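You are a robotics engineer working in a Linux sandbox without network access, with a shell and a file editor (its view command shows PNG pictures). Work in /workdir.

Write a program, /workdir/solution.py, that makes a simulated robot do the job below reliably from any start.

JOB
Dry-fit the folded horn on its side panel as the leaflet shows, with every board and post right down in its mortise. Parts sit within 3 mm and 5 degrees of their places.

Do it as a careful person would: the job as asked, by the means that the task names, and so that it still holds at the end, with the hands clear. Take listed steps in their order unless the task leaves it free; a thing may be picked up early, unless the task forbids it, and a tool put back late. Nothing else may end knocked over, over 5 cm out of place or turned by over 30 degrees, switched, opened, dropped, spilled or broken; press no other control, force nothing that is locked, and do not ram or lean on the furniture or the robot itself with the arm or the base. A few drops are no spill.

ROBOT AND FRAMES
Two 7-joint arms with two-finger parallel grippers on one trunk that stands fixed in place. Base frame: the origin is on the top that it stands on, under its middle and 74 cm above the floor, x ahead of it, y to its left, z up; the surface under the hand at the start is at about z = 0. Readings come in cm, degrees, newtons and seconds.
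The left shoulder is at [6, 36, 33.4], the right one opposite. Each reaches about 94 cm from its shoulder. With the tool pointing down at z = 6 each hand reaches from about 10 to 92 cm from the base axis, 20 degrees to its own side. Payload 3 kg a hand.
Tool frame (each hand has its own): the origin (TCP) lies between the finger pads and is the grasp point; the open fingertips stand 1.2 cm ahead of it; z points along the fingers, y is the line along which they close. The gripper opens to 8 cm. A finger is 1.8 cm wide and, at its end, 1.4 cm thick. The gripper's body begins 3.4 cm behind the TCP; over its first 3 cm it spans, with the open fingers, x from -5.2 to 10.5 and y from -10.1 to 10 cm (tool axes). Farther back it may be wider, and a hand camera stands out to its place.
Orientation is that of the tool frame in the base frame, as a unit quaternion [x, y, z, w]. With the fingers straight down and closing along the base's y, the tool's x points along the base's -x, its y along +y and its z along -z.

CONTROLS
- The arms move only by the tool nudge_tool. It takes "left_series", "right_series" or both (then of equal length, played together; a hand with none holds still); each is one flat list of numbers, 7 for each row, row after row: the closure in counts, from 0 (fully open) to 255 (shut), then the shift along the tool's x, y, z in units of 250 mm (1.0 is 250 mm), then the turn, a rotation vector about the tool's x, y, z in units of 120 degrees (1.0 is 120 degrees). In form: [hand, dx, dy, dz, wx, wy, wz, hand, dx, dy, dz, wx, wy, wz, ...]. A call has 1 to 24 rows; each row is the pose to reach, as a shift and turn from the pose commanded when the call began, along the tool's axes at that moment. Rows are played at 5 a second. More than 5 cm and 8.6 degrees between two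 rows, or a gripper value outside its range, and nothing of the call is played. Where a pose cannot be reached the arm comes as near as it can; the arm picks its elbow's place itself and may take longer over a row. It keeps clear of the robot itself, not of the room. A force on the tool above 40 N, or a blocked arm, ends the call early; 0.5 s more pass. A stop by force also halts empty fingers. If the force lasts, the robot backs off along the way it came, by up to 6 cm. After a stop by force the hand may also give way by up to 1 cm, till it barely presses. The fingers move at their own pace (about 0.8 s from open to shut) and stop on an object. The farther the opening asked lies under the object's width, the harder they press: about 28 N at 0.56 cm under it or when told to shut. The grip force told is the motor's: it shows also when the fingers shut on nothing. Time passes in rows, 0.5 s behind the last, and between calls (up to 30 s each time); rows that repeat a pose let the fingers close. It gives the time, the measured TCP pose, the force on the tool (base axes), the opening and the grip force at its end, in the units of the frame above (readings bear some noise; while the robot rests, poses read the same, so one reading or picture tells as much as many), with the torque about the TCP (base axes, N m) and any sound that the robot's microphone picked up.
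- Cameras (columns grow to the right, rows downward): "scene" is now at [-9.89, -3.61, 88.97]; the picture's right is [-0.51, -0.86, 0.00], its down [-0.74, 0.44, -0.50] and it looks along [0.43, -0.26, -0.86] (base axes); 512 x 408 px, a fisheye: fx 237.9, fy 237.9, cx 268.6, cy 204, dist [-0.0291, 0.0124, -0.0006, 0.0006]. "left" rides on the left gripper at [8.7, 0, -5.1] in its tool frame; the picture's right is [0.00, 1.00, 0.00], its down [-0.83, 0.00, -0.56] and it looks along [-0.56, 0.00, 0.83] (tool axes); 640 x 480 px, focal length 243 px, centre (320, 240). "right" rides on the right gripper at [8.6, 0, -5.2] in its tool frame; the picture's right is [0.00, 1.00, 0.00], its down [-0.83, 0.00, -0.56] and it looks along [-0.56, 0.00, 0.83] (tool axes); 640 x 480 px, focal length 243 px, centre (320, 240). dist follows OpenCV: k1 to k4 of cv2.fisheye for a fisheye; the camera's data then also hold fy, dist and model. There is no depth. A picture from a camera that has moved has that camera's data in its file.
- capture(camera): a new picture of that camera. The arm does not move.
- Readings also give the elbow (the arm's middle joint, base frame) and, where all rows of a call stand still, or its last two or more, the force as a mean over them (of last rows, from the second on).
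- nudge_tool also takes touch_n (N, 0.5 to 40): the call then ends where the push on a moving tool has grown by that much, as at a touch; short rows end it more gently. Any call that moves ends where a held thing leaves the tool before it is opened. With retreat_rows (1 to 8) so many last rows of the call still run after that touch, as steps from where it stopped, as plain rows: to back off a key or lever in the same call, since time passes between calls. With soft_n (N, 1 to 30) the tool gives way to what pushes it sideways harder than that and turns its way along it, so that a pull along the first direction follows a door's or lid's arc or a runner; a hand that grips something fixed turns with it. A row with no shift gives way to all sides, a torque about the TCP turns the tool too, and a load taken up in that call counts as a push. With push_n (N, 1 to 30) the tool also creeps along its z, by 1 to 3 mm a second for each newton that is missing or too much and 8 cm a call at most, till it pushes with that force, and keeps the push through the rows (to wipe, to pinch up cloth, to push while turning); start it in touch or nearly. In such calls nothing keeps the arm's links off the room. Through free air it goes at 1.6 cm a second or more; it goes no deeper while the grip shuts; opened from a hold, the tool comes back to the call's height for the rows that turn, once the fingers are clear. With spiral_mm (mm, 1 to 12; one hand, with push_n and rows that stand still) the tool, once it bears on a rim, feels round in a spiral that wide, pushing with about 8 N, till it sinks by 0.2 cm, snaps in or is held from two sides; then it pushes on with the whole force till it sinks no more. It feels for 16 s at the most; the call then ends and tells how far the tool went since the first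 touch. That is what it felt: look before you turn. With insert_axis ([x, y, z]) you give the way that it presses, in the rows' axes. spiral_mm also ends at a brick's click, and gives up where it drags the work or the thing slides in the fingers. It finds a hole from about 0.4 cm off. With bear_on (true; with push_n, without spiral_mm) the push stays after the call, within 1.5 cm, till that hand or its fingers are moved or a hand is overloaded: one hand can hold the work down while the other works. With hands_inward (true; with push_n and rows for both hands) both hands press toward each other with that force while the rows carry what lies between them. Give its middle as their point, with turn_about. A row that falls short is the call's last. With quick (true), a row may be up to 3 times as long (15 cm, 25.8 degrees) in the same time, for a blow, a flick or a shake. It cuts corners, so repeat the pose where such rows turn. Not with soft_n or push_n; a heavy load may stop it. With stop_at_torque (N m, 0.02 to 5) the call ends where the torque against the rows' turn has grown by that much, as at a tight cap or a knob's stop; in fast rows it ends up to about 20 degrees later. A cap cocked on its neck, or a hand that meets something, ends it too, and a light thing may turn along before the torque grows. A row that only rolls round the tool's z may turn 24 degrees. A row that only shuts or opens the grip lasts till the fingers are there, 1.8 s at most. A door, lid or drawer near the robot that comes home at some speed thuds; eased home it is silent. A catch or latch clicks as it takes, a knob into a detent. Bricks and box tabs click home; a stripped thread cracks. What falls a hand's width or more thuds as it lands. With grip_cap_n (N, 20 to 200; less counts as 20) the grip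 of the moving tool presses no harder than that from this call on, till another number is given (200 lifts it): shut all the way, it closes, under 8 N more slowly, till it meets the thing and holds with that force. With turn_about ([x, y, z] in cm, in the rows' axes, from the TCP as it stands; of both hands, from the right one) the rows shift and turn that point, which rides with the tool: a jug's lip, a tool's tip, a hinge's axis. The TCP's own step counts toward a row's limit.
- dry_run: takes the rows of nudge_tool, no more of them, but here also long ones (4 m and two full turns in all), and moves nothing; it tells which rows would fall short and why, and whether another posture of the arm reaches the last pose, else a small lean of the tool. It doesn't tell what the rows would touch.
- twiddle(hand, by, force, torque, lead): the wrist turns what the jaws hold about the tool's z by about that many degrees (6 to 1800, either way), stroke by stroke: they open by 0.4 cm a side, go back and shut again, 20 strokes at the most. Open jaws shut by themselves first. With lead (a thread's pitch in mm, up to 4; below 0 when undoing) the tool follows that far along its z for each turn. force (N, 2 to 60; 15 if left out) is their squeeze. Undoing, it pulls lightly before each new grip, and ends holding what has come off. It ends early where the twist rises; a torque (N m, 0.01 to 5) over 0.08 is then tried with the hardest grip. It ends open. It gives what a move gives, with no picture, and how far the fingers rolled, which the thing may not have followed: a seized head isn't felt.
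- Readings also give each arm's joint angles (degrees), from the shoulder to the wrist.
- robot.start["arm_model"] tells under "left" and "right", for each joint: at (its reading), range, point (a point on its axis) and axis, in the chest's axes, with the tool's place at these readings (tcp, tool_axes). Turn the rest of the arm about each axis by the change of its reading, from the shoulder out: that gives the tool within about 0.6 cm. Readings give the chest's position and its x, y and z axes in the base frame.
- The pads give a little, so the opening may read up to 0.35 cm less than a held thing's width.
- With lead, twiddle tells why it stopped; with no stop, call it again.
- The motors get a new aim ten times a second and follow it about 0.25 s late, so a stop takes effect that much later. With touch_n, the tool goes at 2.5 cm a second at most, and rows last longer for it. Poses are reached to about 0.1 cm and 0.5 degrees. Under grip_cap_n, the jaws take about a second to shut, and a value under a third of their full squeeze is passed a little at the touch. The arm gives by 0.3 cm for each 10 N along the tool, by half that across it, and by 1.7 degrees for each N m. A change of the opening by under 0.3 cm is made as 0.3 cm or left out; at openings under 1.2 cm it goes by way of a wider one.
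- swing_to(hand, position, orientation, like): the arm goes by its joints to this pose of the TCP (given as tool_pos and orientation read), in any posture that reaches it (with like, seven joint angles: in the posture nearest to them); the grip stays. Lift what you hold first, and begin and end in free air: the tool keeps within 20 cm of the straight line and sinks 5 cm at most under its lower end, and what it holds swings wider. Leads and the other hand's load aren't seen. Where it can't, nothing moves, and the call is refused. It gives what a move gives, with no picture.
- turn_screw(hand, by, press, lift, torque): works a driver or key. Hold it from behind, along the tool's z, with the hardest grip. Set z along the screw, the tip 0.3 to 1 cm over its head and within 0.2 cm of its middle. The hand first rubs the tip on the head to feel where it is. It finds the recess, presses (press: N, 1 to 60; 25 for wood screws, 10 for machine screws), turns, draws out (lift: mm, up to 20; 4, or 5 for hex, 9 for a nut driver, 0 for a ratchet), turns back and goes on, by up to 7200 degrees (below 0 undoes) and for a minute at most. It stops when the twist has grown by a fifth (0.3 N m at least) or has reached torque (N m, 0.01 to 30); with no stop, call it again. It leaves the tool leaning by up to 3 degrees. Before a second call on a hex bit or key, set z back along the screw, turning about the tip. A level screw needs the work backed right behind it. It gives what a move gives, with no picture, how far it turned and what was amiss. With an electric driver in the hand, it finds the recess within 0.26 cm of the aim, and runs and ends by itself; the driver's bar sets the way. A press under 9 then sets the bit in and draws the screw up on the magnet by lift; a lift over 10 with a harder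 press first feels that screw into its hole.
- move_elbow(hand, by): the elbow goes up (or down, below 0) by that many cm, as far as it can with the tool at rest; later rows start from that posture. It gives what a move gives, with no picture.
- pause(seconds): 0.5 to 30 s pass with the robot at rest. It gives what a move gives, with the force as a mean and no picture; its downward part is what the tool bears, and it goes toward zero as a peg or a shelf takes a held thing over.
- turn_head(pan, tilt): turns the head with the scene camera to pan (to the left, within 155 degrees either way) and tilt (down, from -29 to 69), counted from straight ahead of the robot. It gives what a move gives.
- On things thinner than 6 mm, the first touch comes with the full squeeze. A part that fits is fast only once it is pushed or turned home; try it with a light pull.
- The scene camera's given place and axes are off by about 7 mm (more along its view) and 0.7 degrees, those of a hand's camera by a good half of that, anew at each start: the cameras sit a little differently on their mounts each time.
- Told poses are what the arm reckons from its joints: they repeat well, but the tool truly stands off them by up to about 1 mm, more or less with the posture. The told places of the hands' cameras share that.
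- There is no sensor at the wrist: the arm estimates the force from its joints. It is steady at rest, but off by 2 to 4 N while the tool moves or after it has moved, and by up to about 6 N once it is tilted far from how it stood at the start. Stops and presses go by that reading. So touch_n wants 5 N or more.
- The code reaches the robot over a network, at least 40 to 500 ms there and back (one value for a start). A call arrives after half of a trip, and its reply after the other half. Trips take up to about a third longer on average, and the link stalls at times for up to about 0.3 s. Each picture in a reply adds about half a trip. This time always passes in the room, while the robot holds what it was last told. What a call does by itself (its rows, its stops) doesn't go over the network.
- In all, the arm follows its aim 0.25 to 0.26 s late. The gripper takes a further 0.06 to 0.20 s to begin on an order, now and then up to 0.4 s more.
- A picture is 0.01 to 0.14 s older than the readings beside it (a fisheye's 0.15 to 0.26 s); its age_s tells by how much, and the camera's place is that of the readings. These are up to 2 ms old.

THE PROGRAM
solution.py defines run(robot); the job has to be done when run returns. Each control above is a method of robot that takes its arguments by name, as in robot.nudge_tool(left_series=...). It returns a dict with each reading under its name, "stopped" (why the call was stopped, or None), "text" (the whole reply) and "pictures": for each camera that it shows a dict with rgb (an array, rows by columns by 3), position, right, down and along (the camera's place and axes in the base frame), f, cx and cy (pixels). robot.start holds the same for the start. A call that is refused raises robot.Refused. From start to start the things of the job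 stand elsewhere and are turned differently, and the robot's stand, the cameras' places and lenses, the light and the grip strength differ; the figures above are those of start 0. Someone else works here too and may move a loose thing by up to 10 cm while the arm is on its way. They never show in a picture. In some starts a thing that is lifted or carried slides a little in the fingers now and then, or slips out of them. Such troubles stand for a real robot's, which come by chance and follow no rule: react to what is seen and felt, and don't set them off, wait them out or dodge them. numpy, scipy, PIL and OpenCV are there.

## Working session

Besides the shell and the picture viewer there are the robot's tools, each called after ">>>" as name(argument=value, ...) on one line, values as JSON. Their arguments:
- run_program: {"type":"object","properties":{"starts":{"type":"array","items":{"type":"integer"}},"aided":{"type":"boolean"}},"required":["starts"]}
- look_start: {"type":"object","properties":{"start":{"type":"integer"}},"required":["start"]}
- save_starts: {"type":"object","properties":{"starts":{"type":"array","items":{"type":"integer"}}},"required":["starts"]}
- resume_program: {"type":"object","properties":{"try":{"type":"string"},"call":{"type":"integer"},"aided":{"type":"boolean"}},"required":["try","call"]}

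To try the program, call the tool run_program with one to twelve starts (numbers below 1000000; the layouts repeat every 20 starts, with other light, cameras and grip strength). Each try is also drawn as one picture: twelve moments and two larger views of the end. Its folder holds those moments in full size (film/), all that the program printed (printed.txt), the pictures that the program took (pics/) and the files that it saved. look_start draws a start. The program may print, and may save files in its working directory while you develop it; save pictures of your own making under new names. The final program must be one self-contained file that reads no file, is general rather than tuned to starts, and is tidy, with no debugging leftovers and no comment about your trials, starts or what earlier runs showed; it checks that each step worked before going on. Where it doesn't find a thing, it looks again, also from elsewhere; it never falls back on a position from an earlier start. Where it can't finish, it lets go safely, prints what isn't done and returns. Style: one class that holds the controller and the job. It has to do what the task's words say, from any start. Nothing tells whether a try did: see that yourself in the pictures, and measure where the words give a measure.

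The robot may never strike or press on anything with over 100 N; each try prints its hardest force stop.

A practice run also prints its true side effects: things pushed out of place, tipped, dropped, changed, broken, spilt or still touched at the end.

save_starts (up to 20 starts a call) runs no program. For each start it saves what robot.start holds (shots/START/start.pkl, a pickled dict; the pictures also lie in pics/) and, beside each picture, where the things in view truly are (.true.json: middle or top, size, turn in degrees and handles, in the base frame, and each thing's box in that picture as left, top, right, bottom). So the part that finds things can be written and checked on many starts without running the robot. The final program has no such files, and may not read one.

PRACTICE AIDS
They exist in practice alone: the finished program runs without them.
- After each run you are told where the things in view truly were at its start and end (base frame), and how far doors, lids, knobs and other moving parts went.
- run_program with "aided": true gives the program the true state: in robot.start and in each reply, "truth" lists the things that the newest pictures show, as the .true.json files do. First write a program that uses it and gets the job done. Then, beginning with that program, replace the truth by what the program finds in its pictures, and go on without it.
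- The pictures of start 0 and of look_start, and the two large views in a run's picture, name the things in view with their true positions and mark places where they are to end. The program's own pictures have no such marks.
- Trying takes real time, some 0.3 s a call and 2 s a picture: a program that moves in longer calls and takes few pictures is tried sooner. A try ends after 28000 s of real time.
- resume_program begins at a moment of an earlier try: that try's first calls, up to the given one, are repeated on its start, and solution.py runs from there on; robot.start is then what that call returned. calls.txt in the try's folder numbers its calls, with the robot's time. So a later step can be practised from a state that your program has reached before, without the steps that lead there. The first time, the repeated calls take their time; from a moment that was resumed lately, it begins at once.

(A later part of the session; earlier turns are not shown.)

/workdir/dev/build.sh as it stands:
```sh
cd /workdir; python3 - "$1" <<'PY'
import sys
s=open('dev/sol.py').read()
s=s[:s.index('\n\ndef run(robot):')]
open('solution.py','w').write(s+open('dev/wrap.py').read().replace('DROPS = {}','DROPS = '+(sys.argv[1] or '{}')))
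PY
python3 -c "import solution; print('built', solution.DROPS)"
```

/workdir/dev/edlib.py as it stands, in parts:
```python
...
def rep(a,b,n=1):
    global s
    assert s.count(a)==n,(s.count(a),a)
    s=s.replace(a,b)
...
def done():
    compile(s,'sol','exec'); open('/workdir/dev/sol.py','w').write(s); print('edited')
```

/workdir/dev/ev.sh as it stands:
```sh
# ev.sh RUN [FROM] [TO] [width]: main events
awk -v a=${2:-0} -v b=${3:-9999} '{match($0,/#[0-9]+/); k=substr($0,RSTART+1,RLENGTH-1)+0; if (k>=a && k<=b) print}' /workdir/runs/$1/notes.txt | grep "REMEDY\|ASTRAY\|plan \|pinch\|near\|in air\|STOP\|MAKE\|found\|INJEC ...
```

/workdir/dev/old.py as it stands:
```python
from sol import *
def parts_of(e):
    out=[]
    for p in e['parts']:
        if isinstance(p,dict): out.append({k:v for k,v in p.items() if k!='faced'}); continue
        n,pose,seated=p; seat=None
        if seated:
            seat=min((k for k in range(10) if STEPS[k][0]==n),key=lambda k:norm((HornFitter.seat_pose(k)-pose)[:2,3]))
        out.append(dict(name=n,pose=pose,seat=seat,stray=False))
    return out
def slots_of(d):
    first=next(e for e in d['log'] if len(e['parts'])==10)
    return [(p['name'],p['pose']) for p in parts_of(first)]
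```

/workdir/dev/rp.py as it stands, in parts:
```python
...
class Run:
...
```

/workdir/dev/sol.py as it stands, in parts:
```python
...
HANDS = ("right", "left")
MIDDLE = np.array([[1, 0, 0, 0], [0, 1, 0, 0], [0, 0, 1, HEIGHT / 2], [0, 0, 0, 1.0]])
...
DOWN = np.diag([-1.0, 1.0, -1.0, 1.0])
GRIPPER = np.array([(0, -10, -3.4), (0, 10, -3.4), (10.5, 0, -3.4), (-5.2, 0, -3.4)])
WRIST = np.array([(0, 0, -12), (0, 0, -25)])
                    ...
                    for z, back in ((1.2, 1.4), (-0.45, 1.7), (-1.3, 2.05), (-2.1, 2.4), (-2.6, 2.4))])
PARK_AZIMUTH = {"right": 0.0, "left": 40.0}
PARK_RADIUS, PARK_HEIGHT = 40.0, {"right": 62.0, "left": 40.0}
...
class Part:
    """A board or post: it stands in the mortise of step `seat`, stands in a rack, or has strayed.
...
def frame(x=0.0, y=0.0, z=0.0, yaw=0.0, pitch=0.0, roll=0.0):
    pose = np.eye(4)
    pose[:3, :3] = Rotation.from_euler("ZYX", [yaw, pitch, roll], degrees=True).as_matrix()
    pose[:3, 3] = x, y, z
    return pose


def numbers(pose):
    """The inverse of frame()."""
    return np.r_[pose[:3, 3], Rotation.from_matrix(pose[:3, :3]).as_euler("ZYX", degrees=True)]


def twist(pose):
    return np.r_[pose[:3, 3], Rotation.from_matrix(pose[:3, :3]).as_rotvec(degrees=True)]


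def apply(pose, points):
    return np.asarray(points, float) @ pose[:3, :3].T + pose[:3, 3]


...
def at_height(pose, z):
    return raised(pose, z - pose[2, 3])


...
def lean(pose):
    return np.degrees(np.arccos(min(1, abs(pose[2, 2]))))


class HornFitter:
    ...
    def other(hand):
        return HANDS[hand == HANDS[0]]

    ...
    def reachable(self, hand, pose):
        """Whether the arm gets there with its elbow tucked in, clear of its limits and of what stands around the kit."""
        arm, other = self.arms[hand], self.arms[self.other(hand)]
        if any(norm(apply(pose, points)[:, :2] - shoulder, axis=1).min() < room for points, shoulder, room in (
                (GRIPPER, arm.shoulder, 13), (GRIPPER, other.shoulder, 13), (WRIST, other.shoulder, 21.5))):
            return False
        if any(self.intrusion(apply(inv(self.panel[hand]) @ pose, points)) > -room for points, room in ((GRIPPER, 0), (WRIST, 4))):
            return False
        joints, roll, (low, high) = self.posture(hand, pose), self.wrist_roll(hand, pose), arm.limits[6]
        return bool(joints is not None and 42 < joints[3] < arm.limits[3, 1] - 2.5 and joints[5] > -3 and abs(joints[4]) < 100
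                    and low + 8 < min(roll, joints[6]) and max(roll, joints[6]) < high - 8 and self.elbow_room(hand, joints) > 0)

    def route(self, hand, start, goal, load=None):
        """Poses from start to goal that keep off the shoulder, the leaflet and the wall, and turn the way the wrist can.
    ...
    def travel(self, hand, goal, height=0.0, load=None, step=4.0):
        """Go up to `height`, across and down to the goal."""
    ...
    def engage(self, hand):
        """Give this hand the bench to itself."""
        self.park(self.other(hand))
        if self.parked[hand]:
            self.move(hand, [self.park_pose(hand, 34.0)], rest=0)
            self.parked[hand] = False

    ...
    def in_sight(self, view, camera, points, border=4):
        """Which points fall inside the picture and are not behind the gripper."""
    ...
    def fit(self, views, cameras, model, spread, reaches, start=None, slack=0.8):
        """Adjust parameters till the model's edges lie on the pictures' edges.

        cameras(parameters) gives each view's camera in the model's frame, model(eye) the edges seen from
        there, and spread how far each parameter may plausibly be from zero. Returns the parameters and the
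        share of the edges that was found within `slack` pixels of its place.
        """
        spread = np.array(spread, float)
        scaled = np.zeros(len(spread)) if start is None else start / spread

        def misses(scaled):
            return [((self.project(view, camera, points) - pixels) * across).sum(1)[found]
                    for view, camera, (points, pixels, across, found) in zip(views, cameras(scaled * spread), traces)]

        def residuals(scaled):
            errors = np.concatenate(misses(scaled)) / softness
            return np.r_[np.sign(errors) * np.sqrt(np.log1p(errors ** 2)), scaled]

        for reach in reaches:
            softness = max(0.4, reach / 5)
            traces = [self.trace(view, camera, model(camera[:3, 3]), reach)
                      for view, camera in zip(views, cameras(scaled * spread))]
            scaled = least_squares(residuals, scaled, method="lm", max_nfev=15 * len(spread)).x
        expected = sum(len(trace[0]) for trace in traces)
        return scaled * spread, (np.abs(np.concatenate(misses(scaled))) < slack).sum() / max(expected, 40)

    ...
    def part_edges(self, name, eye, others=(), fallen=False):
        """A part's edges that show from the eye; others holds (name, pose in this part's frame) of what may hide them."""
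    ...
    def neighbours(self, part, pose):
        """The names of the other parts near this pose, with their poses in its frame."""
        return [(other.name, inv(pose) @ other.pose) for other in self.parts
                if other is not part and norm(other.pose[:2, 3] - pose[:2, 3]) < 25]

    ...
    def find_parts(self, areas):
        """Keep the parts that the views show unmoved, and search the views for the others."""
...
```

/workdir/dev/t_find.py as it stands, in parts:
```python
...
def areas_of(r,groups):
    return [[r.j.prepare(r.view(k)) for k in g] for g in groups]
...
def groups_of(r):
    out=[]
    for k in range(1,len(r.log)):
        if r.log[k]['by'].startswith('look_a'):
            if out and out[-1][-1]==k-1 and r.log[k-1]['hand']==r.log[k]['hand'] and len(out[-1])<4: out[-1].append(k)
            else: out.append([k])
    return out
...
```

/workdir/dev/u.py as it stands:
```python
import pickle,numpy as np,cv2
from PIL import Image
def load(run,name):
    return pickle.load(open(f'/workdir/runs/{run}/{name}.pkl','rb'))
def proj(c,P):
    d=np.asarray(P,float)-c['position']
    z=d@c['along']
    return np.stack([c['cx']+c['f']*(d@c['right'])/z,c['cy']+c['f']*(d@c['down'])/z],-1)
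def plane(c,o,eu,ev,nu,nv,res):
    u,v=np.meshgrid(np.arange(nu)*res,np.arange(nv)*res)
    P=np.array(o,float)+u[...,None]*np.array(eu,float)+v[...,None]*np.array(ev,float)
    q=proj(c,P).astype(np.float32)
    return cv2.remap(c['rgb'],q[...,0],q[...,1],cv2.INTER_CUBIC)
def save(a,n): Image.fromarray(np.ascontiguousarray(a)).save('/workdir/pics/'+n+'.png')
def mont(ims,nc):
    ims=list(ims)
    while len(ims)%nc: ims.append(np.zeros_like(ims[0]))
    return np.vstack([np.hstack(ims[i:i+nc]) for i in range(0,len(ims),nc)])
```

```bash
cd /workdir/dev; cat t_stock.py; cat rp.py | head -60; cat mv.py
```

```text
"""t_stock.py [-l] RUN... : redo every take_stock after the first offline (or, -l, judge the logged outcome) and list what is wrong"""
import sys,time
from t_find import *
def stocks(r):
    out=[]
    for g in groups_of(r):
        if out and out[-1][-1][-1]==g[0]-1 and len(out[-1])<3: out[-1].append(g)
        else: out.append([g])
    return out
def truths(r,ks):
    out=[]
    for k in ks:
        for t in r.log[k]['truth']:
            n=TRUE.get(t['name'],t['name'])
            if n in LENGTHS:
                c=apply(inv(r.j.panel[r.log[k]['hand']]),t['centre'])
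                if not any(o[0]==n and norm(o[1]-c)<0.8 for o in out): out.append((n,c,t['tilt']))
    return out
def judge(parts,T,shares):
    out=[]; left=list(T)
    for p in parts:
        c=(p.pose@MIDDLE)[:3,3]; near=[t for t in left if t[0]==p.name and norm(t[1]-c)<0.7]
        if near: left=[t for t in left if t is not near[0]]
        else: out.append(f"PHANTOM {p.name} {numbers(p.pose@MIDDLE).round(1)} {shares.get((p.name,*c.round(0)),'')}")
    return out+[f"missed {t[0]} {t[1].round(1)} tilt {t[2]}" for t in left]
logged='-l' in sys.argv
for run in [a for a in sys.argv[1:] if a!='-l']:
    run,_,only=run.partition(':')
    r=Run(run); r.verbose=False; j=r.j
    for G in stocks(r)[1:]:
        ks=sum(G,[]); t=time.time(); lines=[]
        if only and str(ks[-1]) not in only.split(','): continue
        if logged:
            if ks[-1]+1>=len(r.log): parts=[Part(**p) for p in r.d['parts']]
            else: parts=[Part(**p) for p in parts_of(r.log[ks[-1]+1])]
        else:
            A=areas_of(r,G); j.note=lambda *a: lines.append(a); j.slots=[Part(n,p) for n,p in r.log[ks[0]]['slots']]
            j.find_parts([a for a in A if len(a)>1]); parts=j.parts
        shares={(a[1],*a[2][:3].round(0)):round(a[3],2) for a in lines if a[0]=='found'}
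        bad=judge(parts,truths(r,ks),shares)
        if bad: print(run,ks[-1],'; '.join(bad).replace('  ',' '),flush=True)
import pickle,glob,os,numpy as np,cv2
from PIL import Image
from sol import *
from u import save,mont
from old import parts_of,slots_of
np.set_printoptions(suppress=True,precision=3,linewidth=200)
class Run:
    def __init__(s,name,cls=None):
        s.dir='/workdir/runs/'+name; d=pickle.load(open(s.dir+'/log.pkl','rb')); s.d=d; s.log=[None]+d['log']
        s.files=[None]+sorted((f for f in glob.glob(s.dir+'/pics/*.png') if not os.path.basename(f).startswith('000')),key=lambda f:int(os.path.basename(f).split('_')[0]))
        s.files=[None]+s.files[len(s.files)-len(d['log']):]
        st=dict(d['start']); st['pictures']=pickle.load(open('/workdir/shots/0/start.pkl','rb'))['pictures']
        class R: start=st
        class J(cls or HornFitter):
            def note(self,*a):
                if s.verbose: print(*a)
        s.verbose=True
        s.j=J(R); s.j.mount=dict(d['mount']); s.j.panel=dict(d['panel'])
    def rgb(s,k): return np.array(Image.open(s.files[k]).convert('RGB'))
    def view(s,k):
        e=s.log[k]; j=s.j; j.reading=dict(j.reading); j.reading[e['hand']+'_width']=e['width']; j.reading[e['hand']+'_tool_pos']=e['tool'][:3,3]; j.reading[e['hand']+'_orientation']=Rotation.from_matrix(e['tool'][:3,:3]).as_quat()
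        j.parts=[Part(**p) for p in parts_of(e)]
        return j.view_of(e['hand'],dict(e['picture'],rgb=s.rgb(k)))
import sys,glob,os
from u import *
run=sys.argv[1] if sys.argv[1]!='-' else max(os.listdir('/workdir/runs'))
fs=sorted((f for f in glob.glob(f'/workdir/runs/{run}/pics/*.png') if not os.path.basename(f).startswith('000')),key=lambda f:int(os.path.basename(f).split('_')[0]))
ks=[int(k) for k in sys.argv[2].split(',')]; sc=float(sys.argv[3]) if len(sys.argv)>3 else 0.7
ims=[]
for k in ks:
    a=np.array(Image.open(fs[k-1]).convert('RGB'))
    if a.shape[1]==640: a=a[::-1,::-1]
    a=cv2.resize(a,(int(640*sc),int(480*sc)),interpolation=cv2.INTER_AREA); cv2.putText(a,str(k),(5,20),0,0.6,(255,0,0),2); ims.append(a)
save(mont(ims,min(len(ims),3 if sc>0.55 else 4)),'a'); print(run,len(fs))
```

```bash
cd /workdir/dev; python3 t_stock.py -l $(ls /workdir/runs | grep "^04[0-7]_") 2>&1 | cut -c1-220; cat t_find.py | head -40; python3 mv.py 047_start95 76,77,78,79 0.7
```

```text
040_start76 25 PHANTOM post [ 3.8 17.2  1.3 177.  0. 124.1] ; missed post [ 4.1 15.8 1. ] tilt 90
040_start76 39 PHANTOM post [ 3.8 16.9  0.9 179.1  0. 115.7] ; missed post [ 4.1 15.8 1. ] tilt 90
040_start76 57 PHANTOM post [  3.8  16.8  1.4 -175.7  0.  87.7] ; missed post [ 4.1 15.8 1. ] tilt 90
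040_start76 86 PHANTOM post [  3.8  16.8  1.2 -176.1  0.  92. ] ; missed post [ 4.1 15.8 1. ] tilt 90
040_start76 108 PHANTOM post [  3.8  16.9  1.3 -175.7  0.  89.5] ; missed post [ 4.1 16.  1. ] tilt 90
040_start76 186 missed deflector [ 0.1 -11.3  0.6] tilt 90
047_start89 54 missed short divider [-3.4 -3.6 3.8] tilt 0
047_start95 82 PHANTOM medium divider [ 12.4 -3.9  2.1 -90.1 -0.7 22.2] ; missed medium divider [-1.5 -1.3 0.3] tilt 90
import sys,time
from rp import *
TRUE = {"spine board": "spine", "deflector board": "deflector", "baffle board": "baffle", "beech brace post": "post"}
def areas_of(r,groups):
    return [[r.j.prepare(r.view(k)) for k in g] for g in groups]
def report(r,ks):
    j=r.j; truth={}
    for k in ks:
        h=r.log[k]['hand']
        for t in r.log[k]['truth']:
            n=TRUE.get(t['name'],t['name'])
            if n in LENGTHS: truth[(n,tuple(np.round(np.array(t['centre'])/2)))]=(n,apply(inv(j.panel[h]),t['centre']),t['yaw'],t['tilt'])
    out=[]
    for p in j.parts:
        c=(p.pose@MIDDLE)[:3,3]; near=[t for t in truth.values() if t[0]==p.name]
        if not near: out.append(p.name[:3]+':?'); continue
        t=min(near,key=lambda t:norm(t[1]-c)); e=norm(t[1]-c)
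        if e>0.3 or p.stray: out.append(f"{p.name[:3]}:{'S' if p.stray else ''} err {(c-t[1]).round(2)} lean {lean(p.pose):.0f}/{t[3]}")
    return out
def groups_of(r):
    out=[]
    for k in range(1,len(r.log)):
        if r.log[k]['by'].startswith('look_a'):
            if out and out[-1][-1]==k-1 and r.log[k-1]['hand']==r.log[k]['hand'] and len(out[-1])<4: out[-1].append(k)
            else: out.append([k])
    return out
if __name__=='__main__':
  for run in sys.argv[1:]:
    r=Run(run); r.verbose=len(sys.argv)==2; G=groups_of(r)[:2]
    t=time.time(); A=areas_of(r,G); r.j.parts=[]; r.j.find_parts(A)
    print(run,G,dict(r.j.missing()),report(r,sum(G,[])),round(time.time()-t,1),flush=True)
047_start95 235
```

View /workdir/pics/a.png

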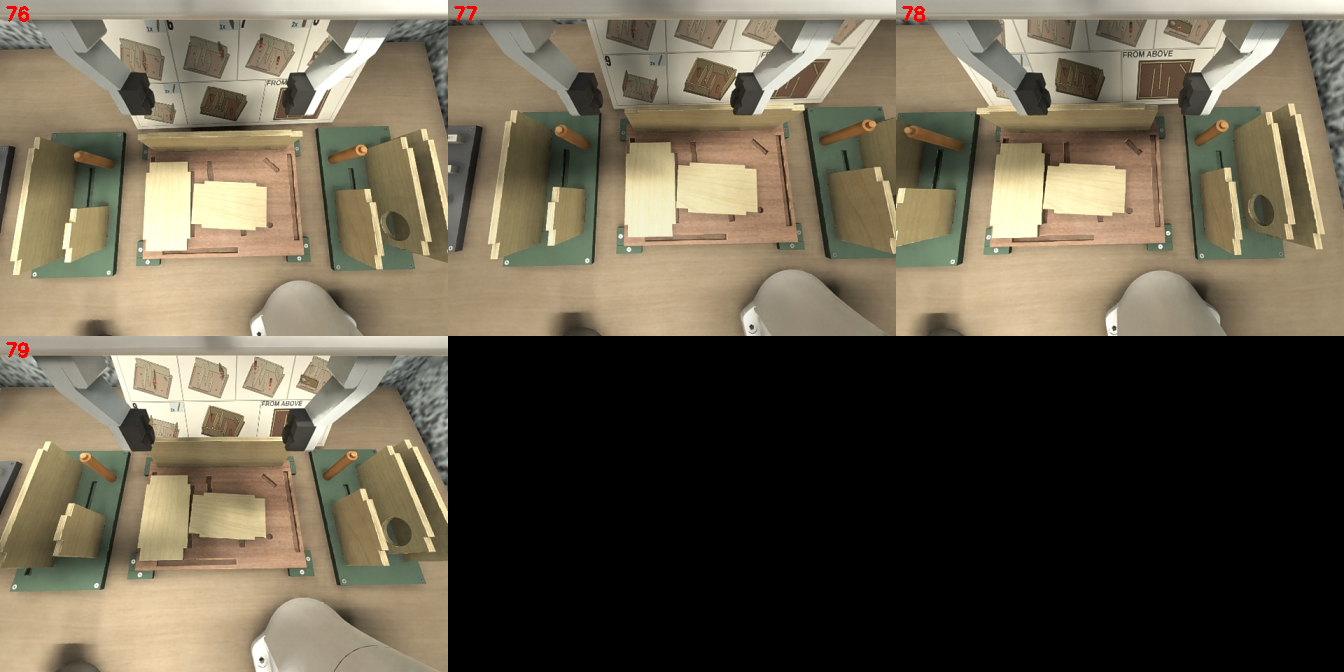

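```bash
cd /workdir/dev; cat > t_ph.py <<'E'
import sys
from t_find import *
def stocks(r):
    out=[]
    for g in groups_of(r):
        if out and out[-1][-1][-1]==g[0]-1 and len(out[-1])<3: out[-1].append(g)
        else: out.append([g])
    return out
r=Run(sys.argv[1]); j=r.j
G=[G for G in stocks(r) if G[-1][-1]==int(sys.argv[2])][0]; ks=sum(G,[])
A=areas_of(r,G); j.slots=[Part(n,p) for n,p in r.log[ks[0]]['slots']]
loc=j.locate
def locate(part,views,*a):
    pose,share=loc(part,views,*a)
    n=sum(j.in_sight(v,inv(pose)@v.eye,j.part_edges(part.name,(inv(pose)@v.eye)[:3,3],j.neighbours(part,pose),lean(pose)>6)[:,:3]).sum() for v in views)
    if part.name.startswith(sys.argv[3]): print('  loc',part.name,numbers(part.pose@MIDDLE).round(1),'->',numbers(pose@MIDDLE).round(1),round(share,2),n)
    return pose,share
j.locate=locate
j.find_parts(A)
E
python3 t_ph.py 047_start95 82 med | cut -c1-200;  python3 t_ph.py 047_start89 54 sho | cut -c1-200
```

```text
check short divider [ 0.017 -0.003 -0.094 -0.017] 0.7672872340425532
check post [-0.053 -0.014  0.094 -0.   ] 0.7984962406015037
check end board [ 0.04   0.047 -0.064  0.16 ] 0.8026998961578401
check baffle [ 0.004  0.012 -0.045  0.078] 0.7807933194154488
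check end board [-0.058  0.004  0.047  0.021] 0.7986512524084779
check deflector [-0.051  0.002  0.097 -0.073] 0.7115384615384616
check post [ 0.011 -0.015 -0.11   0.   ] 0.6755555555555556
  loc medium divider [ -0.2   0.2   1.  -95.5   4.4  89.9] -> [ -0.6   0.6   0.7 -94.5   3.8  90.6] 0.13 736
check medium divider [-0.23  -0.346  0.399  0.576] 0.12907608695652173
check spine [-0.146  0.12   0.049 -0.017] 0.7092555331991952
check long divider [ 0.015 -0.065 -0.028 -0.115] 0.8276877761413843
  loc medium divider [ -0.6   0.6   0.7 -94.5   3.8  90.6] -> [ -0.8   0.8   0.6 -93.9   2.4 102.7] 0.14 736
  loc medium divider [ -1.4  -1.3   0.3 -93.7   0.   90. ] -> [ -1.4  -1.4   0.4 -93.8  -0.4  90.1] 0.76 736
  loc medium divider [ -1.9  -1.8   0.  -93.8   0.   90. ] -> [ -1.4  -1.4   0.4 -93.8  -0.4  90. ] 0.75 736
  loc medium divider [-2.8 10.4  0.3  1.  -1.2 85. ] -> [-2.4 10.3  0.4 -0.  -0.5 89.3] 0.61 736
found long divider [  -1.194   10.345    0.41  -179.989    0.336   90.611] 0.8514851485148515
  loc medium divider [-1.4 -1.4  0.3 86.2  0.  90. ] -> [-1.4 -1.4  0.4 86.1  0.4 90. ] 0.76 736
  loc medium divider [ 12.8  -3.9   2.2  88.2   0.  -25. ] -> [ 12.4  -3.9   2.1  89.9   0.7 -22.2] 0.82 92
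  loc medium divider [ 12.8  -3.    2.7 -97.2  -8.9  25. ] -> [ 12.8  -2.6   2.2 -97.6 -10.1  23.4] 0.49 183
  loc medium divider [  0.5  11.4   1.6   0.6   0.  -95. ] -> [  0.3  10.9   1.1   0.1  -1.1 -96.8] 0.22 736
  loc medium divider [ -1.4  -1.4   0.4 -93.8  -0.4  90.1] -> [ -1.4  -1.4   0.4 -93.9  -0.4  90.1] 0.76 736
  loc medium divider [ -1.4  -1.4   0.4 -93.8  -0.4  90. ] -> [ -1.4  -1.4   0.4 -93.9  -0.4  90. ] 0.76 736
found medium divider [ 12.424  -3.866   2.079  89.855   0.737 -22.219] 0.819672131147541
check end board [ 0.009 -0.007  0.169  0.002] 0.8516377649325626
check post [ 0.014 -0.002  0.106 -0.   ] 0.8293768545994066
check medium divider [-0.052 -0.003  0.079 -0.14 ] 0.7868453105968332
check deflector [-0.005 -0.039  0.193 -0.157] 0.8557692307692307
check long divider [-0.049  0.01   0.105  0.117] 0.8258928571428571
check spine [0.018 0.036 0.129 0.249] 0.772552783109405
check post [-0.057  0.028  0.157  0.   ] 0.7659259259259259
check baffle [-0.018 -0.002  0.108 -0.006] 0.8508863399374348
check end board [ 0.001  0.009  0.034 -0.006] 0.8995901639344263
  loc short divider [-3.4 -4.8  3.8  5.1 -0.3  6.7] -> [-3.4 -4.4  3.8  4.9 -0.  11.6] 0.78 1407
check short divider [ 0.005 -0.007 -0.022 -0.156] 0.7803837953091685
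  loc short divider [-3.4 -4.4  3.8  4.9 -0.  11.6] -> [-3.4 -4.4  3.8  4.9 -0.1 11.6] 0.78 1407
  loc short divider [-3.3 -5.3  3.4  4.8  0.   0. ] -> [-3.4 -4.8  3.8  5.1 -0.3  6.7] 0.82 1243
  loc short divider [  -3.4   -3.7    4.  -174.5    0.   -10. ] -> [  -3.4   -4.     3.8 -174.8    0.7   -5.4] 0.33 715
  loc short divider [  -2.8   -4.9    3.5 -173.5    5.6   -5. ] -> [  -3.4   -4.7    3.8 -174.9    0.4   -7.4] 0.7 1243
found short divider [-3.357 -4.795  3.778  5.061 -0.345  6.726] 0.8229027962716379
```

```bash
cd /workdir/dev; ./ev.sh 047_start89 40 80 | cut -c1-150; python3 - <<'E'
from t_find import *
r=Run('047_start89')
for k in range(42,58):
    for t in r.log[k]['truth']:
        if t['name'].startswith('short'): print(k,r.log[k]['by'],apply(inv(r.j.panel[r.log[k]['hand']]),t['centre']).round(2),t['tilt'])
E
```

```text
[#42] plan short divider left (0, 0, (0.0), 0, 2.7)
[#42] INJECT short divider 18
[#42] STOP left fly INJECTED DROP
[#42] ASTRAY
[#53] found short divider [-3.36 -4.79 3.78 5.06 -0.34 6.73] 0.82
[#53] REMEDY short divider ('tip', 0)
[#53] STOP right tip_up row 4 (right hand): touch
[#64] found short divider [-3.39 -3.56 3.79 5.09 -0.5 0.01] 0.86
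[#66] plan deflector left (180, 180, (0.0), 0, 2.7)
[#72] plan post left (330, 330, 0, 0, 2.7)
[#78] plan post right (30, 0, 0, 0, 2.7)
42 take_up [ -5.01 -22.61   3.59] 0
43 look_around [-3.39 -4.41  3.89] 12
44 look_around [-3.39 -4.41  3.89] 12
45 look_around [-3.39 -4.41  3.89] 12
46 look_around [-3.39 -4.41  3.89] 12
47 look_around [-3.39 -4.41  3.89] 12
48 look_around [-3.39 -4.41  3.89] 12
49 look_around [-3.39 -4.41  3.89] 12
50 look_around [-3.39 -4.41  3.89] 12
51 look_around [-3.42 -4.38  3.79] 12
52 look_around [-3.42 -4.38  3.79] 12
53 look_around [-3.42 -4.38  3.79] 12
54 look_around [-3.42 -3.58  3.79] 0
55 look_around [-3.42 -3.58  3.79] 0
56 look_around [-3.42 -3.58  3.79] 0
57 look_around [-3.42 -3.58  3.79] 0
```

```bash
cd /workdir/runs; grep -l "robot's body" 0[34]*/notes.txt; for f in $(grep -l "robot's body" 04*/notes.txt); do grep -B3 -A1 "robot's body" $f | tr -s ' ' | cut -c1-170; done; cd ../dev; cat res.py; cat xa.py; cat x1.py | head -40
```

```text
038_start75/notes.txt
046_start79/notes.txt
[545s #27] pinch post left [ -0.24 17.63 1.29 -97.44 0. -0.16]
[566s #30] near [-0.04 -0.04 0. -0. -0.01 -0.27] 0.86
[581s #30] pinched -0.09 7.4
[599s #30] STOP left lay_down left hand out of reach, approached as far as the arm can: row 10 (row 10: the arm would meet the robot's body; short by 0.6 cm and 0.0 degre
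[601s #30] STOP left lay_down left hand out of reach, approached as far as the arm can: row 2 (row 2: the arm would meet the robot's body; short by 0.4 cm and 0.0 degrees
[652s #41] check end board [ 0. -0.03 0.08 -0.04] 0.93
--
[652s #41] REMEDY post ('pinch', 'left', (-6.0), (5.0), (-1.0), (-0.0))
[652s #41] pinch post left [-19.46 15.77 -0.17 0.03 -0.34 -0. ]
[677s #44] near [ 0.09 0.06 0.01 -0. 0.5 0.57] 0.62
[679s #44] STOP left travel left hand out of reach, approached as far as the arm can: row 2 (row 2: the arm would meet the robot's body; short by 0.1 cm and 5.0 degrees)
[680s #44] STOP left hover left hand out of reach, approached as far as the arm can: row 1 (row 1: the arm would meet the robot's body; short by 0.4 cm and 0.0 degrees)
[680s #44] pinched 13.16 2.78
"""res.py RUN K SCRIPT : solution.py that resumes RUN at its picture K and runs SCRIPT's go(job)."""
import sys,pickle,base64,numpy as np
from old import parts_of,slots_of
run,k,script=sys.argv[1],int(sys.argv[2]),sys.argv[3]
d=pickle.load(open(f'/workdir/runs/{run}/log.pkl','rb')); e=d['log'][k-1]
calls=[l.split() for l in open(f'/workdir/runs/{run}/calls.txt')]
caps=[int(c[0]) for c in calls if c[-1]=='capture']
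call=caps[len(caps)-len(d['log'])+k-1]
st=dict(start={k:v for k,v in d['start'].items() if k!='truth'},mount=d['mount'],panel=d['panel'],parts=parts_of(e),hand=e['hand'],aim=e['aim'],width=e['width'],
        slots=e['slots'] if 'step' not in e else slots_of(d))
s=open('sol.py').read(); s=s[:s.index('\n\ndef run(robot):')]
s+=open('wrap.py').read()
s+=f"\n\nimport base64\nSTATE=pickle.loads(base64.b64decode({base64.b64encode(pickle.dumps(st))!r}))\n"+open(script).read()
open('/workdir/solution.py','w').write(s); print('call',call)
def go(job):
    try:
        job.assemble(); print("DONE")
    except (Unfinished, job.robot.Refused) as trouble:
        print("Stopped", trouble)
    job.let_go()
JOINTS=1
def go(job):
    job.parts=[p for p in job.parts]
    post=[p for p in job.parts if p.name=='post' and not p.seated][0]; post.seated=True
    part=[p for p in job.parts if p.name=='baffle'][0]
    job.play('right',[job.aim['right']])
    job.face_baffle(part)
    hand='right'
    tool=at_height(job.panel[hand]@part.pose@job.grasp_pose(0),CARRY_HEIGHT)
    path=job.rows(job.aim[hand],job.route(hand,job.aim[hand],tool),4.0)
    for i in range(0,len(path),6):
        job.play(hand,path[i:i+6])
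        if job.reading['right_elbow'][1]<-44: break
    r=job.robot.move_elbow(hand=hand,by=20); print(r['text'][:200],r['right_joint angles'],r['right_elbow'])
```

View /workdir/runs/047_start99/film.png

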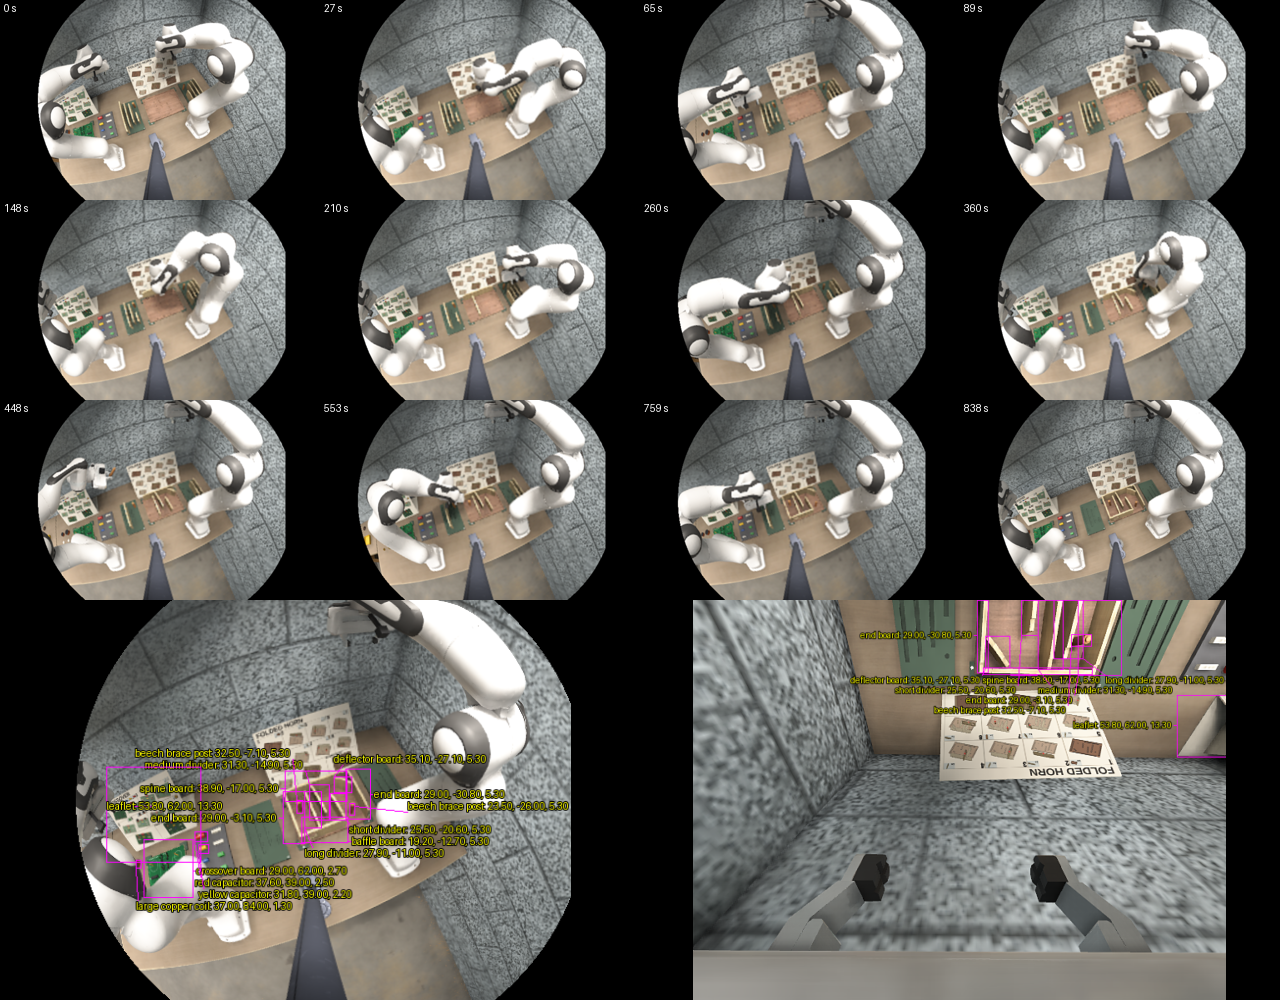

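```bash
cd /workdir/dev; cat > xm.py <<'E'
def go(job):
    out=[]
    for hand in HANDS[::-1]:
        job.engage(hand)
        job.travel(hand, frame(26,0,26,0)@DOWN)
        for yaw in (0,45,-45,90,-90,135,-135,180):
            for y in (0,-5,5):
                best=None
                for x in (19,17,15,13,11,9,7):
                    pose=frame(x,y,3,yaw)@DOWN
                    if not job.reachable(hand,pose): continue
                    rows=job.rows(job.aim[hand],job.route(hand,job.aim[hand],at_height(pose,22))+[pose],12,25)
                    series=[]
                    for row in rows[:24]:
                        c=twist(inv(job.aim[hand])@row); series+=[0,*(c[:3]/25).tolist(),*(c[3:]/120).tolist()]
                    try: t=job.robot.dry_run(**{hand+'_series':series})['text']
                    except job.robot.Refused as e: t='REF '+str(e)
                    out.append((hand,yaw,y,x,len(rows),t[:300]))
    pickle.dump(out,open('map.pkl','wb')); print(len(out))
E
python3 res.py 047_start99 22 xm.py
```

```text
call 56
```

>>> resume_program(try="047_start99", call=56)

```text
start 99: the program ran to its end; ended at 208 s after 303 calls; force stops 0; side effects: none; picture: runs/048_start99/film.png
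truly, at the start (base frame, cm): spine board middle [29.0, 16.4, 5.0], turned 0.0 degrees; long divider middle [29.0, 9.2, 5.0], turned 0.0 degrees; medium divider middle [29.0, -43.2, 5.0], turned 0.0 degrees; short divider middle [24.0, -39.6, 5.0], turned 0.0 degrees; deflector board middle [24.0, 5.6, 5.0], turned 0.0 degrees; baffle board middle [29.0, -46.8, 5.0], turned 0.0 degrees; end board middle [29.0, 12.8, 5.0], turned 0.0 degrees; end board middle [29.0, -50.4, 5.0], turned 0.0 degrees; beech brace post middle [36.0, 5.6, 5.0], turned 90.0 degrees; beech brace post middle [36.0, -39.6, 5.0], turned 90.0 degrees; leaflet middle [53.8, -19.8, 13.3], turned -87.0 degrees; ceramic resistor middle [37.5, 31.0, 1.5], turned -90.0 degrees; red capacitor middle [37.6, 39.0, 2.5], turned -90.0 degrees; ceramic resistor middle [31.8, 31.0, 1.5], turned -90.0 degrees; mortised side panel middle [29.0, -17.0, 0.8], turned -90.0 degrees; yellow capacitor middle [31.8, 39.0, 2.2], turned -90.0 degrees
truly, at the end (base frame, cm): spine board middle [29.0, 16.4, 5.0], turned 0.0 degrees; long divider middle [29.0, 9.2, 5.0], turned 0.0 degrees; medium divider middle [29.0, -43.2, 5.0], turned 0.0 degrees; short divider middle [24.0, -39.6, 5.0], turned 0.0 degrees; deflector board middle [24.0, 5.6, 5.0], turned 0.0 degrees; baffle board middle [29.0, -46.8, 5.0], turned 0.0 degrees; end board middle [29.0, 12.8, 5.0], turned 0.0 degrees; end board middle [29.0, -50.4, 5.0], turned 0.0 degrees; beech brace post middle [36.0, 5.6, 5.0], turned 90.0 degrees; beech brace post middle [36.0, -39.6, 5.0], turned 90.0 degrees; mortised side panel middle [29.0, -17.0, 0.8], turned -90.0 degrees; leaflet middle [53.8, 62.0, 13.3], turned -90.0 degrees; leaflet middle [53.8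, -19.8, 13.3], turned -87.0 degrees; terminal plug middle [26.1, 31.0, 1.7], turned -90.0 degrees; terminal plug middle [20.4, 31.0, 1.7], turned -90.0 degrees; ceramic resistor middle [31.8, 31.0, 1.5], turned -90.0 degrees
292
```

```bash
cd /workdir/dev; python3 - <<'E'
import pickle,re,collections
o=pickle.load(open('/workdir/runs/048_start99/map.pkl','rb'))
print(o[0])
T=collections.defaultdict(list)
for h,yaw,y,x,n,t in o:
    m=re.search(r"would meet ([^;]*); short by ([\d.]+)",t)
    T[h,yaw,y].append(f"{x}:"+('ok' if 'short' not in t and 'REF' not in t else (m.group(1)[-4:]+m.group(2) if m else '?')))
for k,v in T.items():
    if any('ok' not in a for a in v): print(k,' '.join(v))
print([t for *_,t in o if 'short' in t][:2])
E
```

```text
('left', 0, 0, 19, 3, 'every row is in reach')
('left', 0, 0) 19:ok 17:ok 15:ok 13:body1.1 11:body8.4 9:body8.3 7:body1.5
('left', 0, -5) 19:ok 17:ok 15:ok 13:ok 11:ok 9:body1.2 7:body1.2
('left', -45, 0) 19:ok 17:ok 15:ok 13:ok 11:ok 9:ok 7:body3.2
('left', -45, -5) 19:ok 17:ok 15:ok 13:ok 11:body0.7 9:body1.2 7:body2.3
('left', -45, 5) 19:ok 17:ok 15:ok 13:ok 11:body2.4 9:body6.3 7:body2.7
('left', 90, 0) 19:body0.1 17:body0.2 15:body0.2 13:body0.3 11:body0.3 9:body0.4 7:body0.5
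('left', 90, -5) 19:body0.2 17:body0.2 15:body0.3 13:body0.3 11:body0.4 9:body0.4 7:body0.5
('left', 90, 5) 17:body0.1 15:body0.2 13:body0.3 11:body0.4 9:body0.4 7:body0.5
('left', -90, 0) 19:ok 17:ok 15:ok 13:body2.3 11:body7.2 9:body4.3 7:body0.7
('left', -90, -5) 19:ok 17:ok 15:ok 13:ok 11:ok 9:body1.1 7:body0.8
('left', -90, 5) 19:ok 17:ok 15:ok 13:ok 11:ok 9:body3.0 7:body3.2
('left', 135, 0) 19:body0.2 17:body0.2 15:body0.3 13:body0.4 11:body0.4 9:body0.5 7:body0.6
('left', 135, -5) 19:body0.2 17:body0.3 15:body0.3 13:body0.4 11:body0.5 9:body0.6 7:body0.7
('left', 135, 5) 19:body0.2 17:body0.3 15:body0.3 13:body0.4 11:body0.5 9:body0.5 7:body0.7
('left', -135, 0) 19:ok 17:ok 15:ok 13:ok 11:ok 9:body0.7 7:body3.2
('left', -135, -5) 19:ok 17:ok 15:ok 13:ok 11:body2.4 9:body10.8 7:body3.7
('left', -135, 5) 19:ok 17:ok 15:ok 13:ok 11:ok 9:ok 7:body1.7
('left', 180, 0) 19:ok 17:ok 15:ok 13:ok 11:ok 9:ok 7:body3.3
('left', 180, -5) 19:ok 17:ok 15:ok 13:ok 11:ok 9:body10.7 7:body11.7
('right', 0, 0) 19:ok 17:ok 15:ok 13:body1.1 11:body8.4 9:body8.3 7:body1.4
('right', 0, 5) 19:ok 17:ok 15:ok 13:ok 11:ok 9:body1.2 7:body1.2
('right', 45, 0) 19:ok 17:ok 15:ok 13:ok 11:ok 9:body1.0 7:body3.2
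('right', 45, -5) 19:ok 17:ok 15:ok 13:ok 11:body2.5 9:body6.5 7:body2.2
('right', 45, 5) 19:ok 17:ok 15:ok 13:ok 11:body0.7 9:body1.2 7:body2.3
('right', 90, 0) 19:ok 17:ok 15:ok 13:body2.3 11:body7.2 9:body4.3 7:body0.6
('right', 90, -5) 19:ok 17:ok 15:ok 13:ok 11:ok 9:body2.3 7:body8.7
('right', 90, 5) 19:ok 17:ok 15:ok 13:ok 11:ok 9:body2.2 7:body1.1
('right', -90, 0) 19:body0.2 17:body0.2 15:body0.2 13:body0.3 11:body0.3 9:body0.4 7:body0.5
('right', -90, -5) 17:body0.1 15:body0.2 13:body0.3 11:body0.4 9:body0.4 7:body0.5
('right', -90, 5) 19:body0.2 17:body0.2 15:body0.3 13:body0.3 11:body0.4 9:body0.4 7:body0.5
('right', 135, 0) 19:ok 17:ok 15:ok 13:ok 11:ok 9:ok 7:body3.1
('right', 135, -5) 19:ok 17:ok 15:ok 13:ok 11:ok 9:ok 7:body1.6
('right', 135, 5) 19:ok 17:ok 15:ok 13:ok 11:body2.6 9:body11.0 7:body4.2
('right', -135, 0) 19:body0.2 17:body0.2 15:body0.3 13:body0.4 11:body0.4 9:body0.5 7:body0.6
('right', -135, -5) 19:body0.2 17:body0.3 15:body0.3 13:body0.3 11:body0.4 9:body0.5 7:body0.6
('right', -135, 5) 19:body0.2 17:body0.3 15:body0.3 13:body0.4 11:body0.5 9:body0.6 7:body0.7
('right', 180, 0) 19:body1.9 17:body1.9 15:body2.0 13:body2.3 11:body2.6 9:body3.8 7:body6.2
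('right', 180, -5) 19:body1.7 17:body1.7 15:body1.8 13:body2.1 11:body2.3 9:body2.6 7:body6.4
('right', 180, 5) 19:body2.0 17:body2.1 15:body2.2 13:body2.4 11:body2.8 9:body3.1 7:body4.7
["left hand would fall short: row 3 (row 3: the arm would meet the robot's body; short by 1.1 cm and 0.0 degrees; no clear posture reaches the last pose from here; it does with the tool turned by [-11.0, 11.0, 0.0] degrees about the base axes)", "left hand would fall short: row 3 (row 3: the arm would meet the robot's body; short by 8.4 cm and 0.0 degrees; no clear posture reaches the last pose from here; it does with the tool turned by [0.0, 15.0, 0.0] degrees about the base axes)"]
```

```bash
cd /workdir/dev; cat edlib.py; python3 - <<'E'
from edlib import *
rep("""        if any(norm(apply(pose, points)[:, :2] - shoulder, axis=1).min() < room for points, shoulder, room in (
                (GRIPPER, arm.shoulder, 13), (GRIPPER, other.shoulder, 13), (WRIST, other.shoulder, 21.5))):
""","""        if any(norm(apply(pose, points)[:, :2] - column, axis=1).min() < room for points, column, room in (
                (GRIPPER, arm.shoulder, 13), (GRIPPER, other.shoulder, 13), (WRIST, other.shoulder, 21.5),
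                (GRIPPER, MAST, 5.5), (WRIST, MAST, 11))):
""")
rep("""PARK_AZIMUTH =""","""MAST = (0.0, 0.0)
PARK_AZIMUTH =""")
rep("max(expected, 40)","max(expected, 40, 30 * len(views))")
done()
E
python3 t_stock.py 047_start95:82 | cut -c1-200; cat t_plan.py | head -30
```

```text
s=open('/workdir/dev/sol.py').read()
def rep(a,b,n=1):
    global s
    assert s.count(a)==n,(s.count(a),a)
    s=s.replace(a,b)
def between(a,b,new):
    global s
    i=s.index(a); k=s.index(b,i)
    s=s[:i]+new+s[k:]
def done():
    compile(s,'sol','exec'); open('/workdir/dev/sol.py','w').write(s); print('edited')
edited
import pickle,sys,time,itertools
from sol import *
np.set_printoptions(suppress=True,precision=2,linewidth=160)
class R: start=pickle.load(open('/workdir/shots/0/start.pkl','rb'))
RACK=[('spine',0,33.4,0),('long divider',0,26.2,0),('medium divider',0,-26.2,0),('short divider',-5,-22.6,0),('deflector',-5,22.6,0),('post',7,22.6,0),('post',7,-22.6,0),('baffle',0,-29.8,180),('end board',0,29.8,0),('end board',0,-33.4,0)]
if __name__=='__main__':
  for P in [(29,-22),(29,-17),(29,-7),(34,-27),(34,-22),(34,-17),(34,-12),(39,-27),(39,-22),(39,-17),(39,-12),(39,-7)][:int(sys.argv[1])]:
    t=time.time(); j=HornFitter(R); j.panel={h:frame(*P,1.5) for h in HANDS}; j.parked={'right':False,'left':True}
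    j.parts=[Part(n,frame(x,y,RACK_FLOOR,a),None,False,1) for n,x,y,a in RACK]; j.slots=[SimpleNamespace(name=p.name,pose=p.pose) for p in j.parts]; out=[]
    for step,(name,place) in enumerate(STEPS):
        got=j.itinerary(step)
        if not got: out.append('NONE'); continue
        part,plans=got; part.pose=plans[-1].seat; part.seat=step
        j.parked={h:h!=plans[-1].hand for h in HANDS}
        out.append(name[:3]+':'+'+'.join(p.hand[0].upper()+'%d,%d'%p.how[:2]+(f's{p.how[2]:g}' if p.how[2] else '')+(f't{p.how[3]}' if p.how[3] else '')+(f'd{p.how[4]}' if p.how[4]!=2.7 else '') for p in plans))
    print(P,' '.join(out),round(time.time()-t),flush=True)
```

```bash
cd /workdir/dev; nproc; (timeout 560 python3 t_plan.py 12 > /tmp/plan.txt 2>&1 &); ls /workdir/runs | grep "^047_" | timeout 560 xargs -P 3 -n 1 python3 t_stock.py 2>&1 | cut -c1-220; cat /tmp/plan.txt | cut -c1-230
```

```text
2
047_start89 54 missed short divider [-3.4 -3.6 3.8] tilt 0
(29, -22) spi:R0,0 lon:L0,0 med:R0,0s-0.5t15d1.9 sho:R0,0s-2.5t25d1.5 def:L180,0 pos:R300,0 pos:L330,0t25d2.3 baf:R180,180s-3.5+L180,0 end:R0,0s-1 end:L0,0s-0.5 18
(29, -17) spi:R0,0 lon:R0,0 med:R0,0s-4t10d2.3 sho:L180,0s3.5 def:L0,0 pos:R300,0t10d2.3 pos:L330,0t15d2.3 baf:R180,180s-2.5t10d2.3+L180,0s-1 end:R0,0s-1t10d1.9 end:L0,0 23
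(29, -7) spi:R0,0 lon:R0,0 med:L0,0s-0.5 sho:L180,0s3 def:R0,0t10d1.9 pos:L300,0 pos:L330,0 baf:L180,0s-1 end:R0,0 end:L180,0s-0.5 9
(34, -27) spi:R0,0 lon:R0,0s-0.5 med:R0,0 sho:R0,0s-0.5t15d2.3 def:R0,0 pos:R300,0 pos:L330,0 baf:R180,180+L180,0 end:L0,0 end:R0,0t10d1.9 15
(34, -22) spi:R0,0 lon:R0,0 med:R0,0s-0.5 sho:R0,0s-1.5t15d2.3 def:R0,0 pos:R300,0 pos:L330,0 baf:R180,180+L180,0 end:R0,0 end:L0,0 18
(34, -17) spi:R0,0 lon:R0,0 med:R0,0s-2 sho:L0,0s-0.5 def:L0,0 pos:R300,0 pos:L330,0 baf:R180,180s-1+L180,0 end:R0,0 end:L0,0 22
(34, -12) spi:R0,0 lon:R0,0 med:L0,0 sho:L0,0s-0.5 def:L0,0 pos:R300,0 pos:L330,0 baf:R180,180s-2.5+L180,0 end:L0,0 end:R0,0s-1.5 21
(39, -27) spi:R0,0 lon:R0,0 med:R0,0 sho:R0,0s-1 def:R0,0 pos:R300,0 pos:L330,0 baf:R180,180+L180,0 end:L0,0 end:R0,0 24
(39, -22) spi:R0,0 lon:R0,0 med:R0,0 sho:R0,0s-2 def:R0,0 pos:R300,0 pos:L330,0 baf:R180,180+L180,0 end:L0,0 end:R0,0 21
(39, -17) spi:R0,0 lon:R0,0 med:R0,0 sho:R0,0s-3 def:R0,0 pos:R300,0 pos:L330,0 baf:R0,0 end:R0,0 end:R0,0 6
(39, -12) spi:R0,0 lon:R0,0 med:R0,0 sho:L0,0 def:L0,0 pos:L300,0 pos:R30,0 baf:R0,0 end:R0,0 end:R0,0 6
(39, -7) spi:R0,0 lon:R0,0 med:R0,0 sho:L0,0 def:L0,0 pos:L300,0 pos:L330,0 baf:R0,0 end:R0,0 end:R0,0 6
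```

```bash
cd /workdir/dev; sed 's/for P in \[.*\]\[:int(sys.argv\[1\])\]/for P in eval(sys.argv[1])/' t_plan.py > t_plan2.py; (timeout 500 python3 t_plan2.py "[(29,-12),(29,-27),(34,-7),(44,-17),(44,-32),(44,-2)]" > /tmp/p2.txt 2>&1 &); timeout 550 python3 t_plan2.py "[(34,-32),(34,-2),(29,-2),(24,-7),(24,-17)]" | cut -c1-230; sleep 5; cat /tmp/p2.txt | cut -c1-230
```

```text
(34, -32) spi:R0,0 lon:L0,0 med:R0,0 sho:R0,0s-1.5t15d2.3 def:R0,0 pos:R300,0 pos:R330,0t25d2.3 baf:R180,180+L180,0s3.5 end:L0,0 end:R0,0s-1.5 6
(34, -2) spi:R0,0 lon:R0,0 med:L0,0 sho:L0,0 def:L0,180t10d2.3 pos:L300,0 pos:L330,0 baf:L180,0 end:R0,0 end:L0,0 4
(29, -2) spi:R0,0 lon:R0,0s-3 med:L0,0 sho:L0,0s-0.5 def:L0,180s-1t20d1.9 pos:L300,0 pos:L330,0 baf:L180,0 end:R0,0 end:L180,0 4
(24, -7) spi:R0,0s-1.5 lon:R0,0s-3 med:L180,0s3.5d2.3 NONE def:R0,0+L0,180s-2t15d2.3 pos:L300,0 pos:L300,0 NONE end:R0,0 NONE 16
(24, -17) spi:R0,0 lon:L0,0 med:R0,0s-3t25d1.5+L0,0 NONE def:L180,0 pos:L300,0 NONE baf:R180,180s-4t20d1.9+R0,0s-3.5t10d2.3 end:R0,0 NONE 25
(29, -12) spi:R0,0 lon:R0,0 med:L0,0s-0.5 sho:L180,0s3.5 def:L0,0 pos:L300,0 pos:L330,0 baf:R180,180s-4t10d2.3+L180,0s-0.5t10d1.9 end:R0,0 end:R0,0s-1t15d1.5 10
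(29, -27) spi:R0,0 lon:L0,0 med:R0,0s-0.5t10d2.3 sho:R0,0s-3.5t20d1.9 def:L180,0 pos:L300,0 NONE baf:R180,180+L180,0s4 end:L0,0 NONE 28
(34, -7) spi:R0,0 lon:R0,0 med:L0,0 sho:L0,0 def:R0,0 pos:L300,0 pos:L330,0 baf:L180,0 end:R0,0s-3 end:L0,0 3
(44, -17) spi:R0,0 lon:R0,0 med:R0,0 sho:R0,0 def:R0,0 pos:L300,0 pos:R0,0 baf:R0,0 end:R0,0 end:R0,0 3
(44, -32) spi:R0,0 lon:R0,0 med:R0,0 sho:R0,0 def:R0,0 pos:L300,0 pos:R330,0 baf:R180,180+L180,0 end:L0,0 end:R0,0 8
(44, -2) spi:L0,180 lon:L0,0 med:L0,0 sho:L0,0 def:L0,0 pos:L300,0 pos:L330,0 baf:L180,0 end:R0,0 end:L0,0 3
```

```bash
cd /workdir/dev; cp sol.py sol_v7d.py; ./build.sh '{"any":0.2,"most":2,"rows":(8,26)}'
```

```text
built {'any': 0.2, 'most': 2, 'rows': (8, 26)}
```

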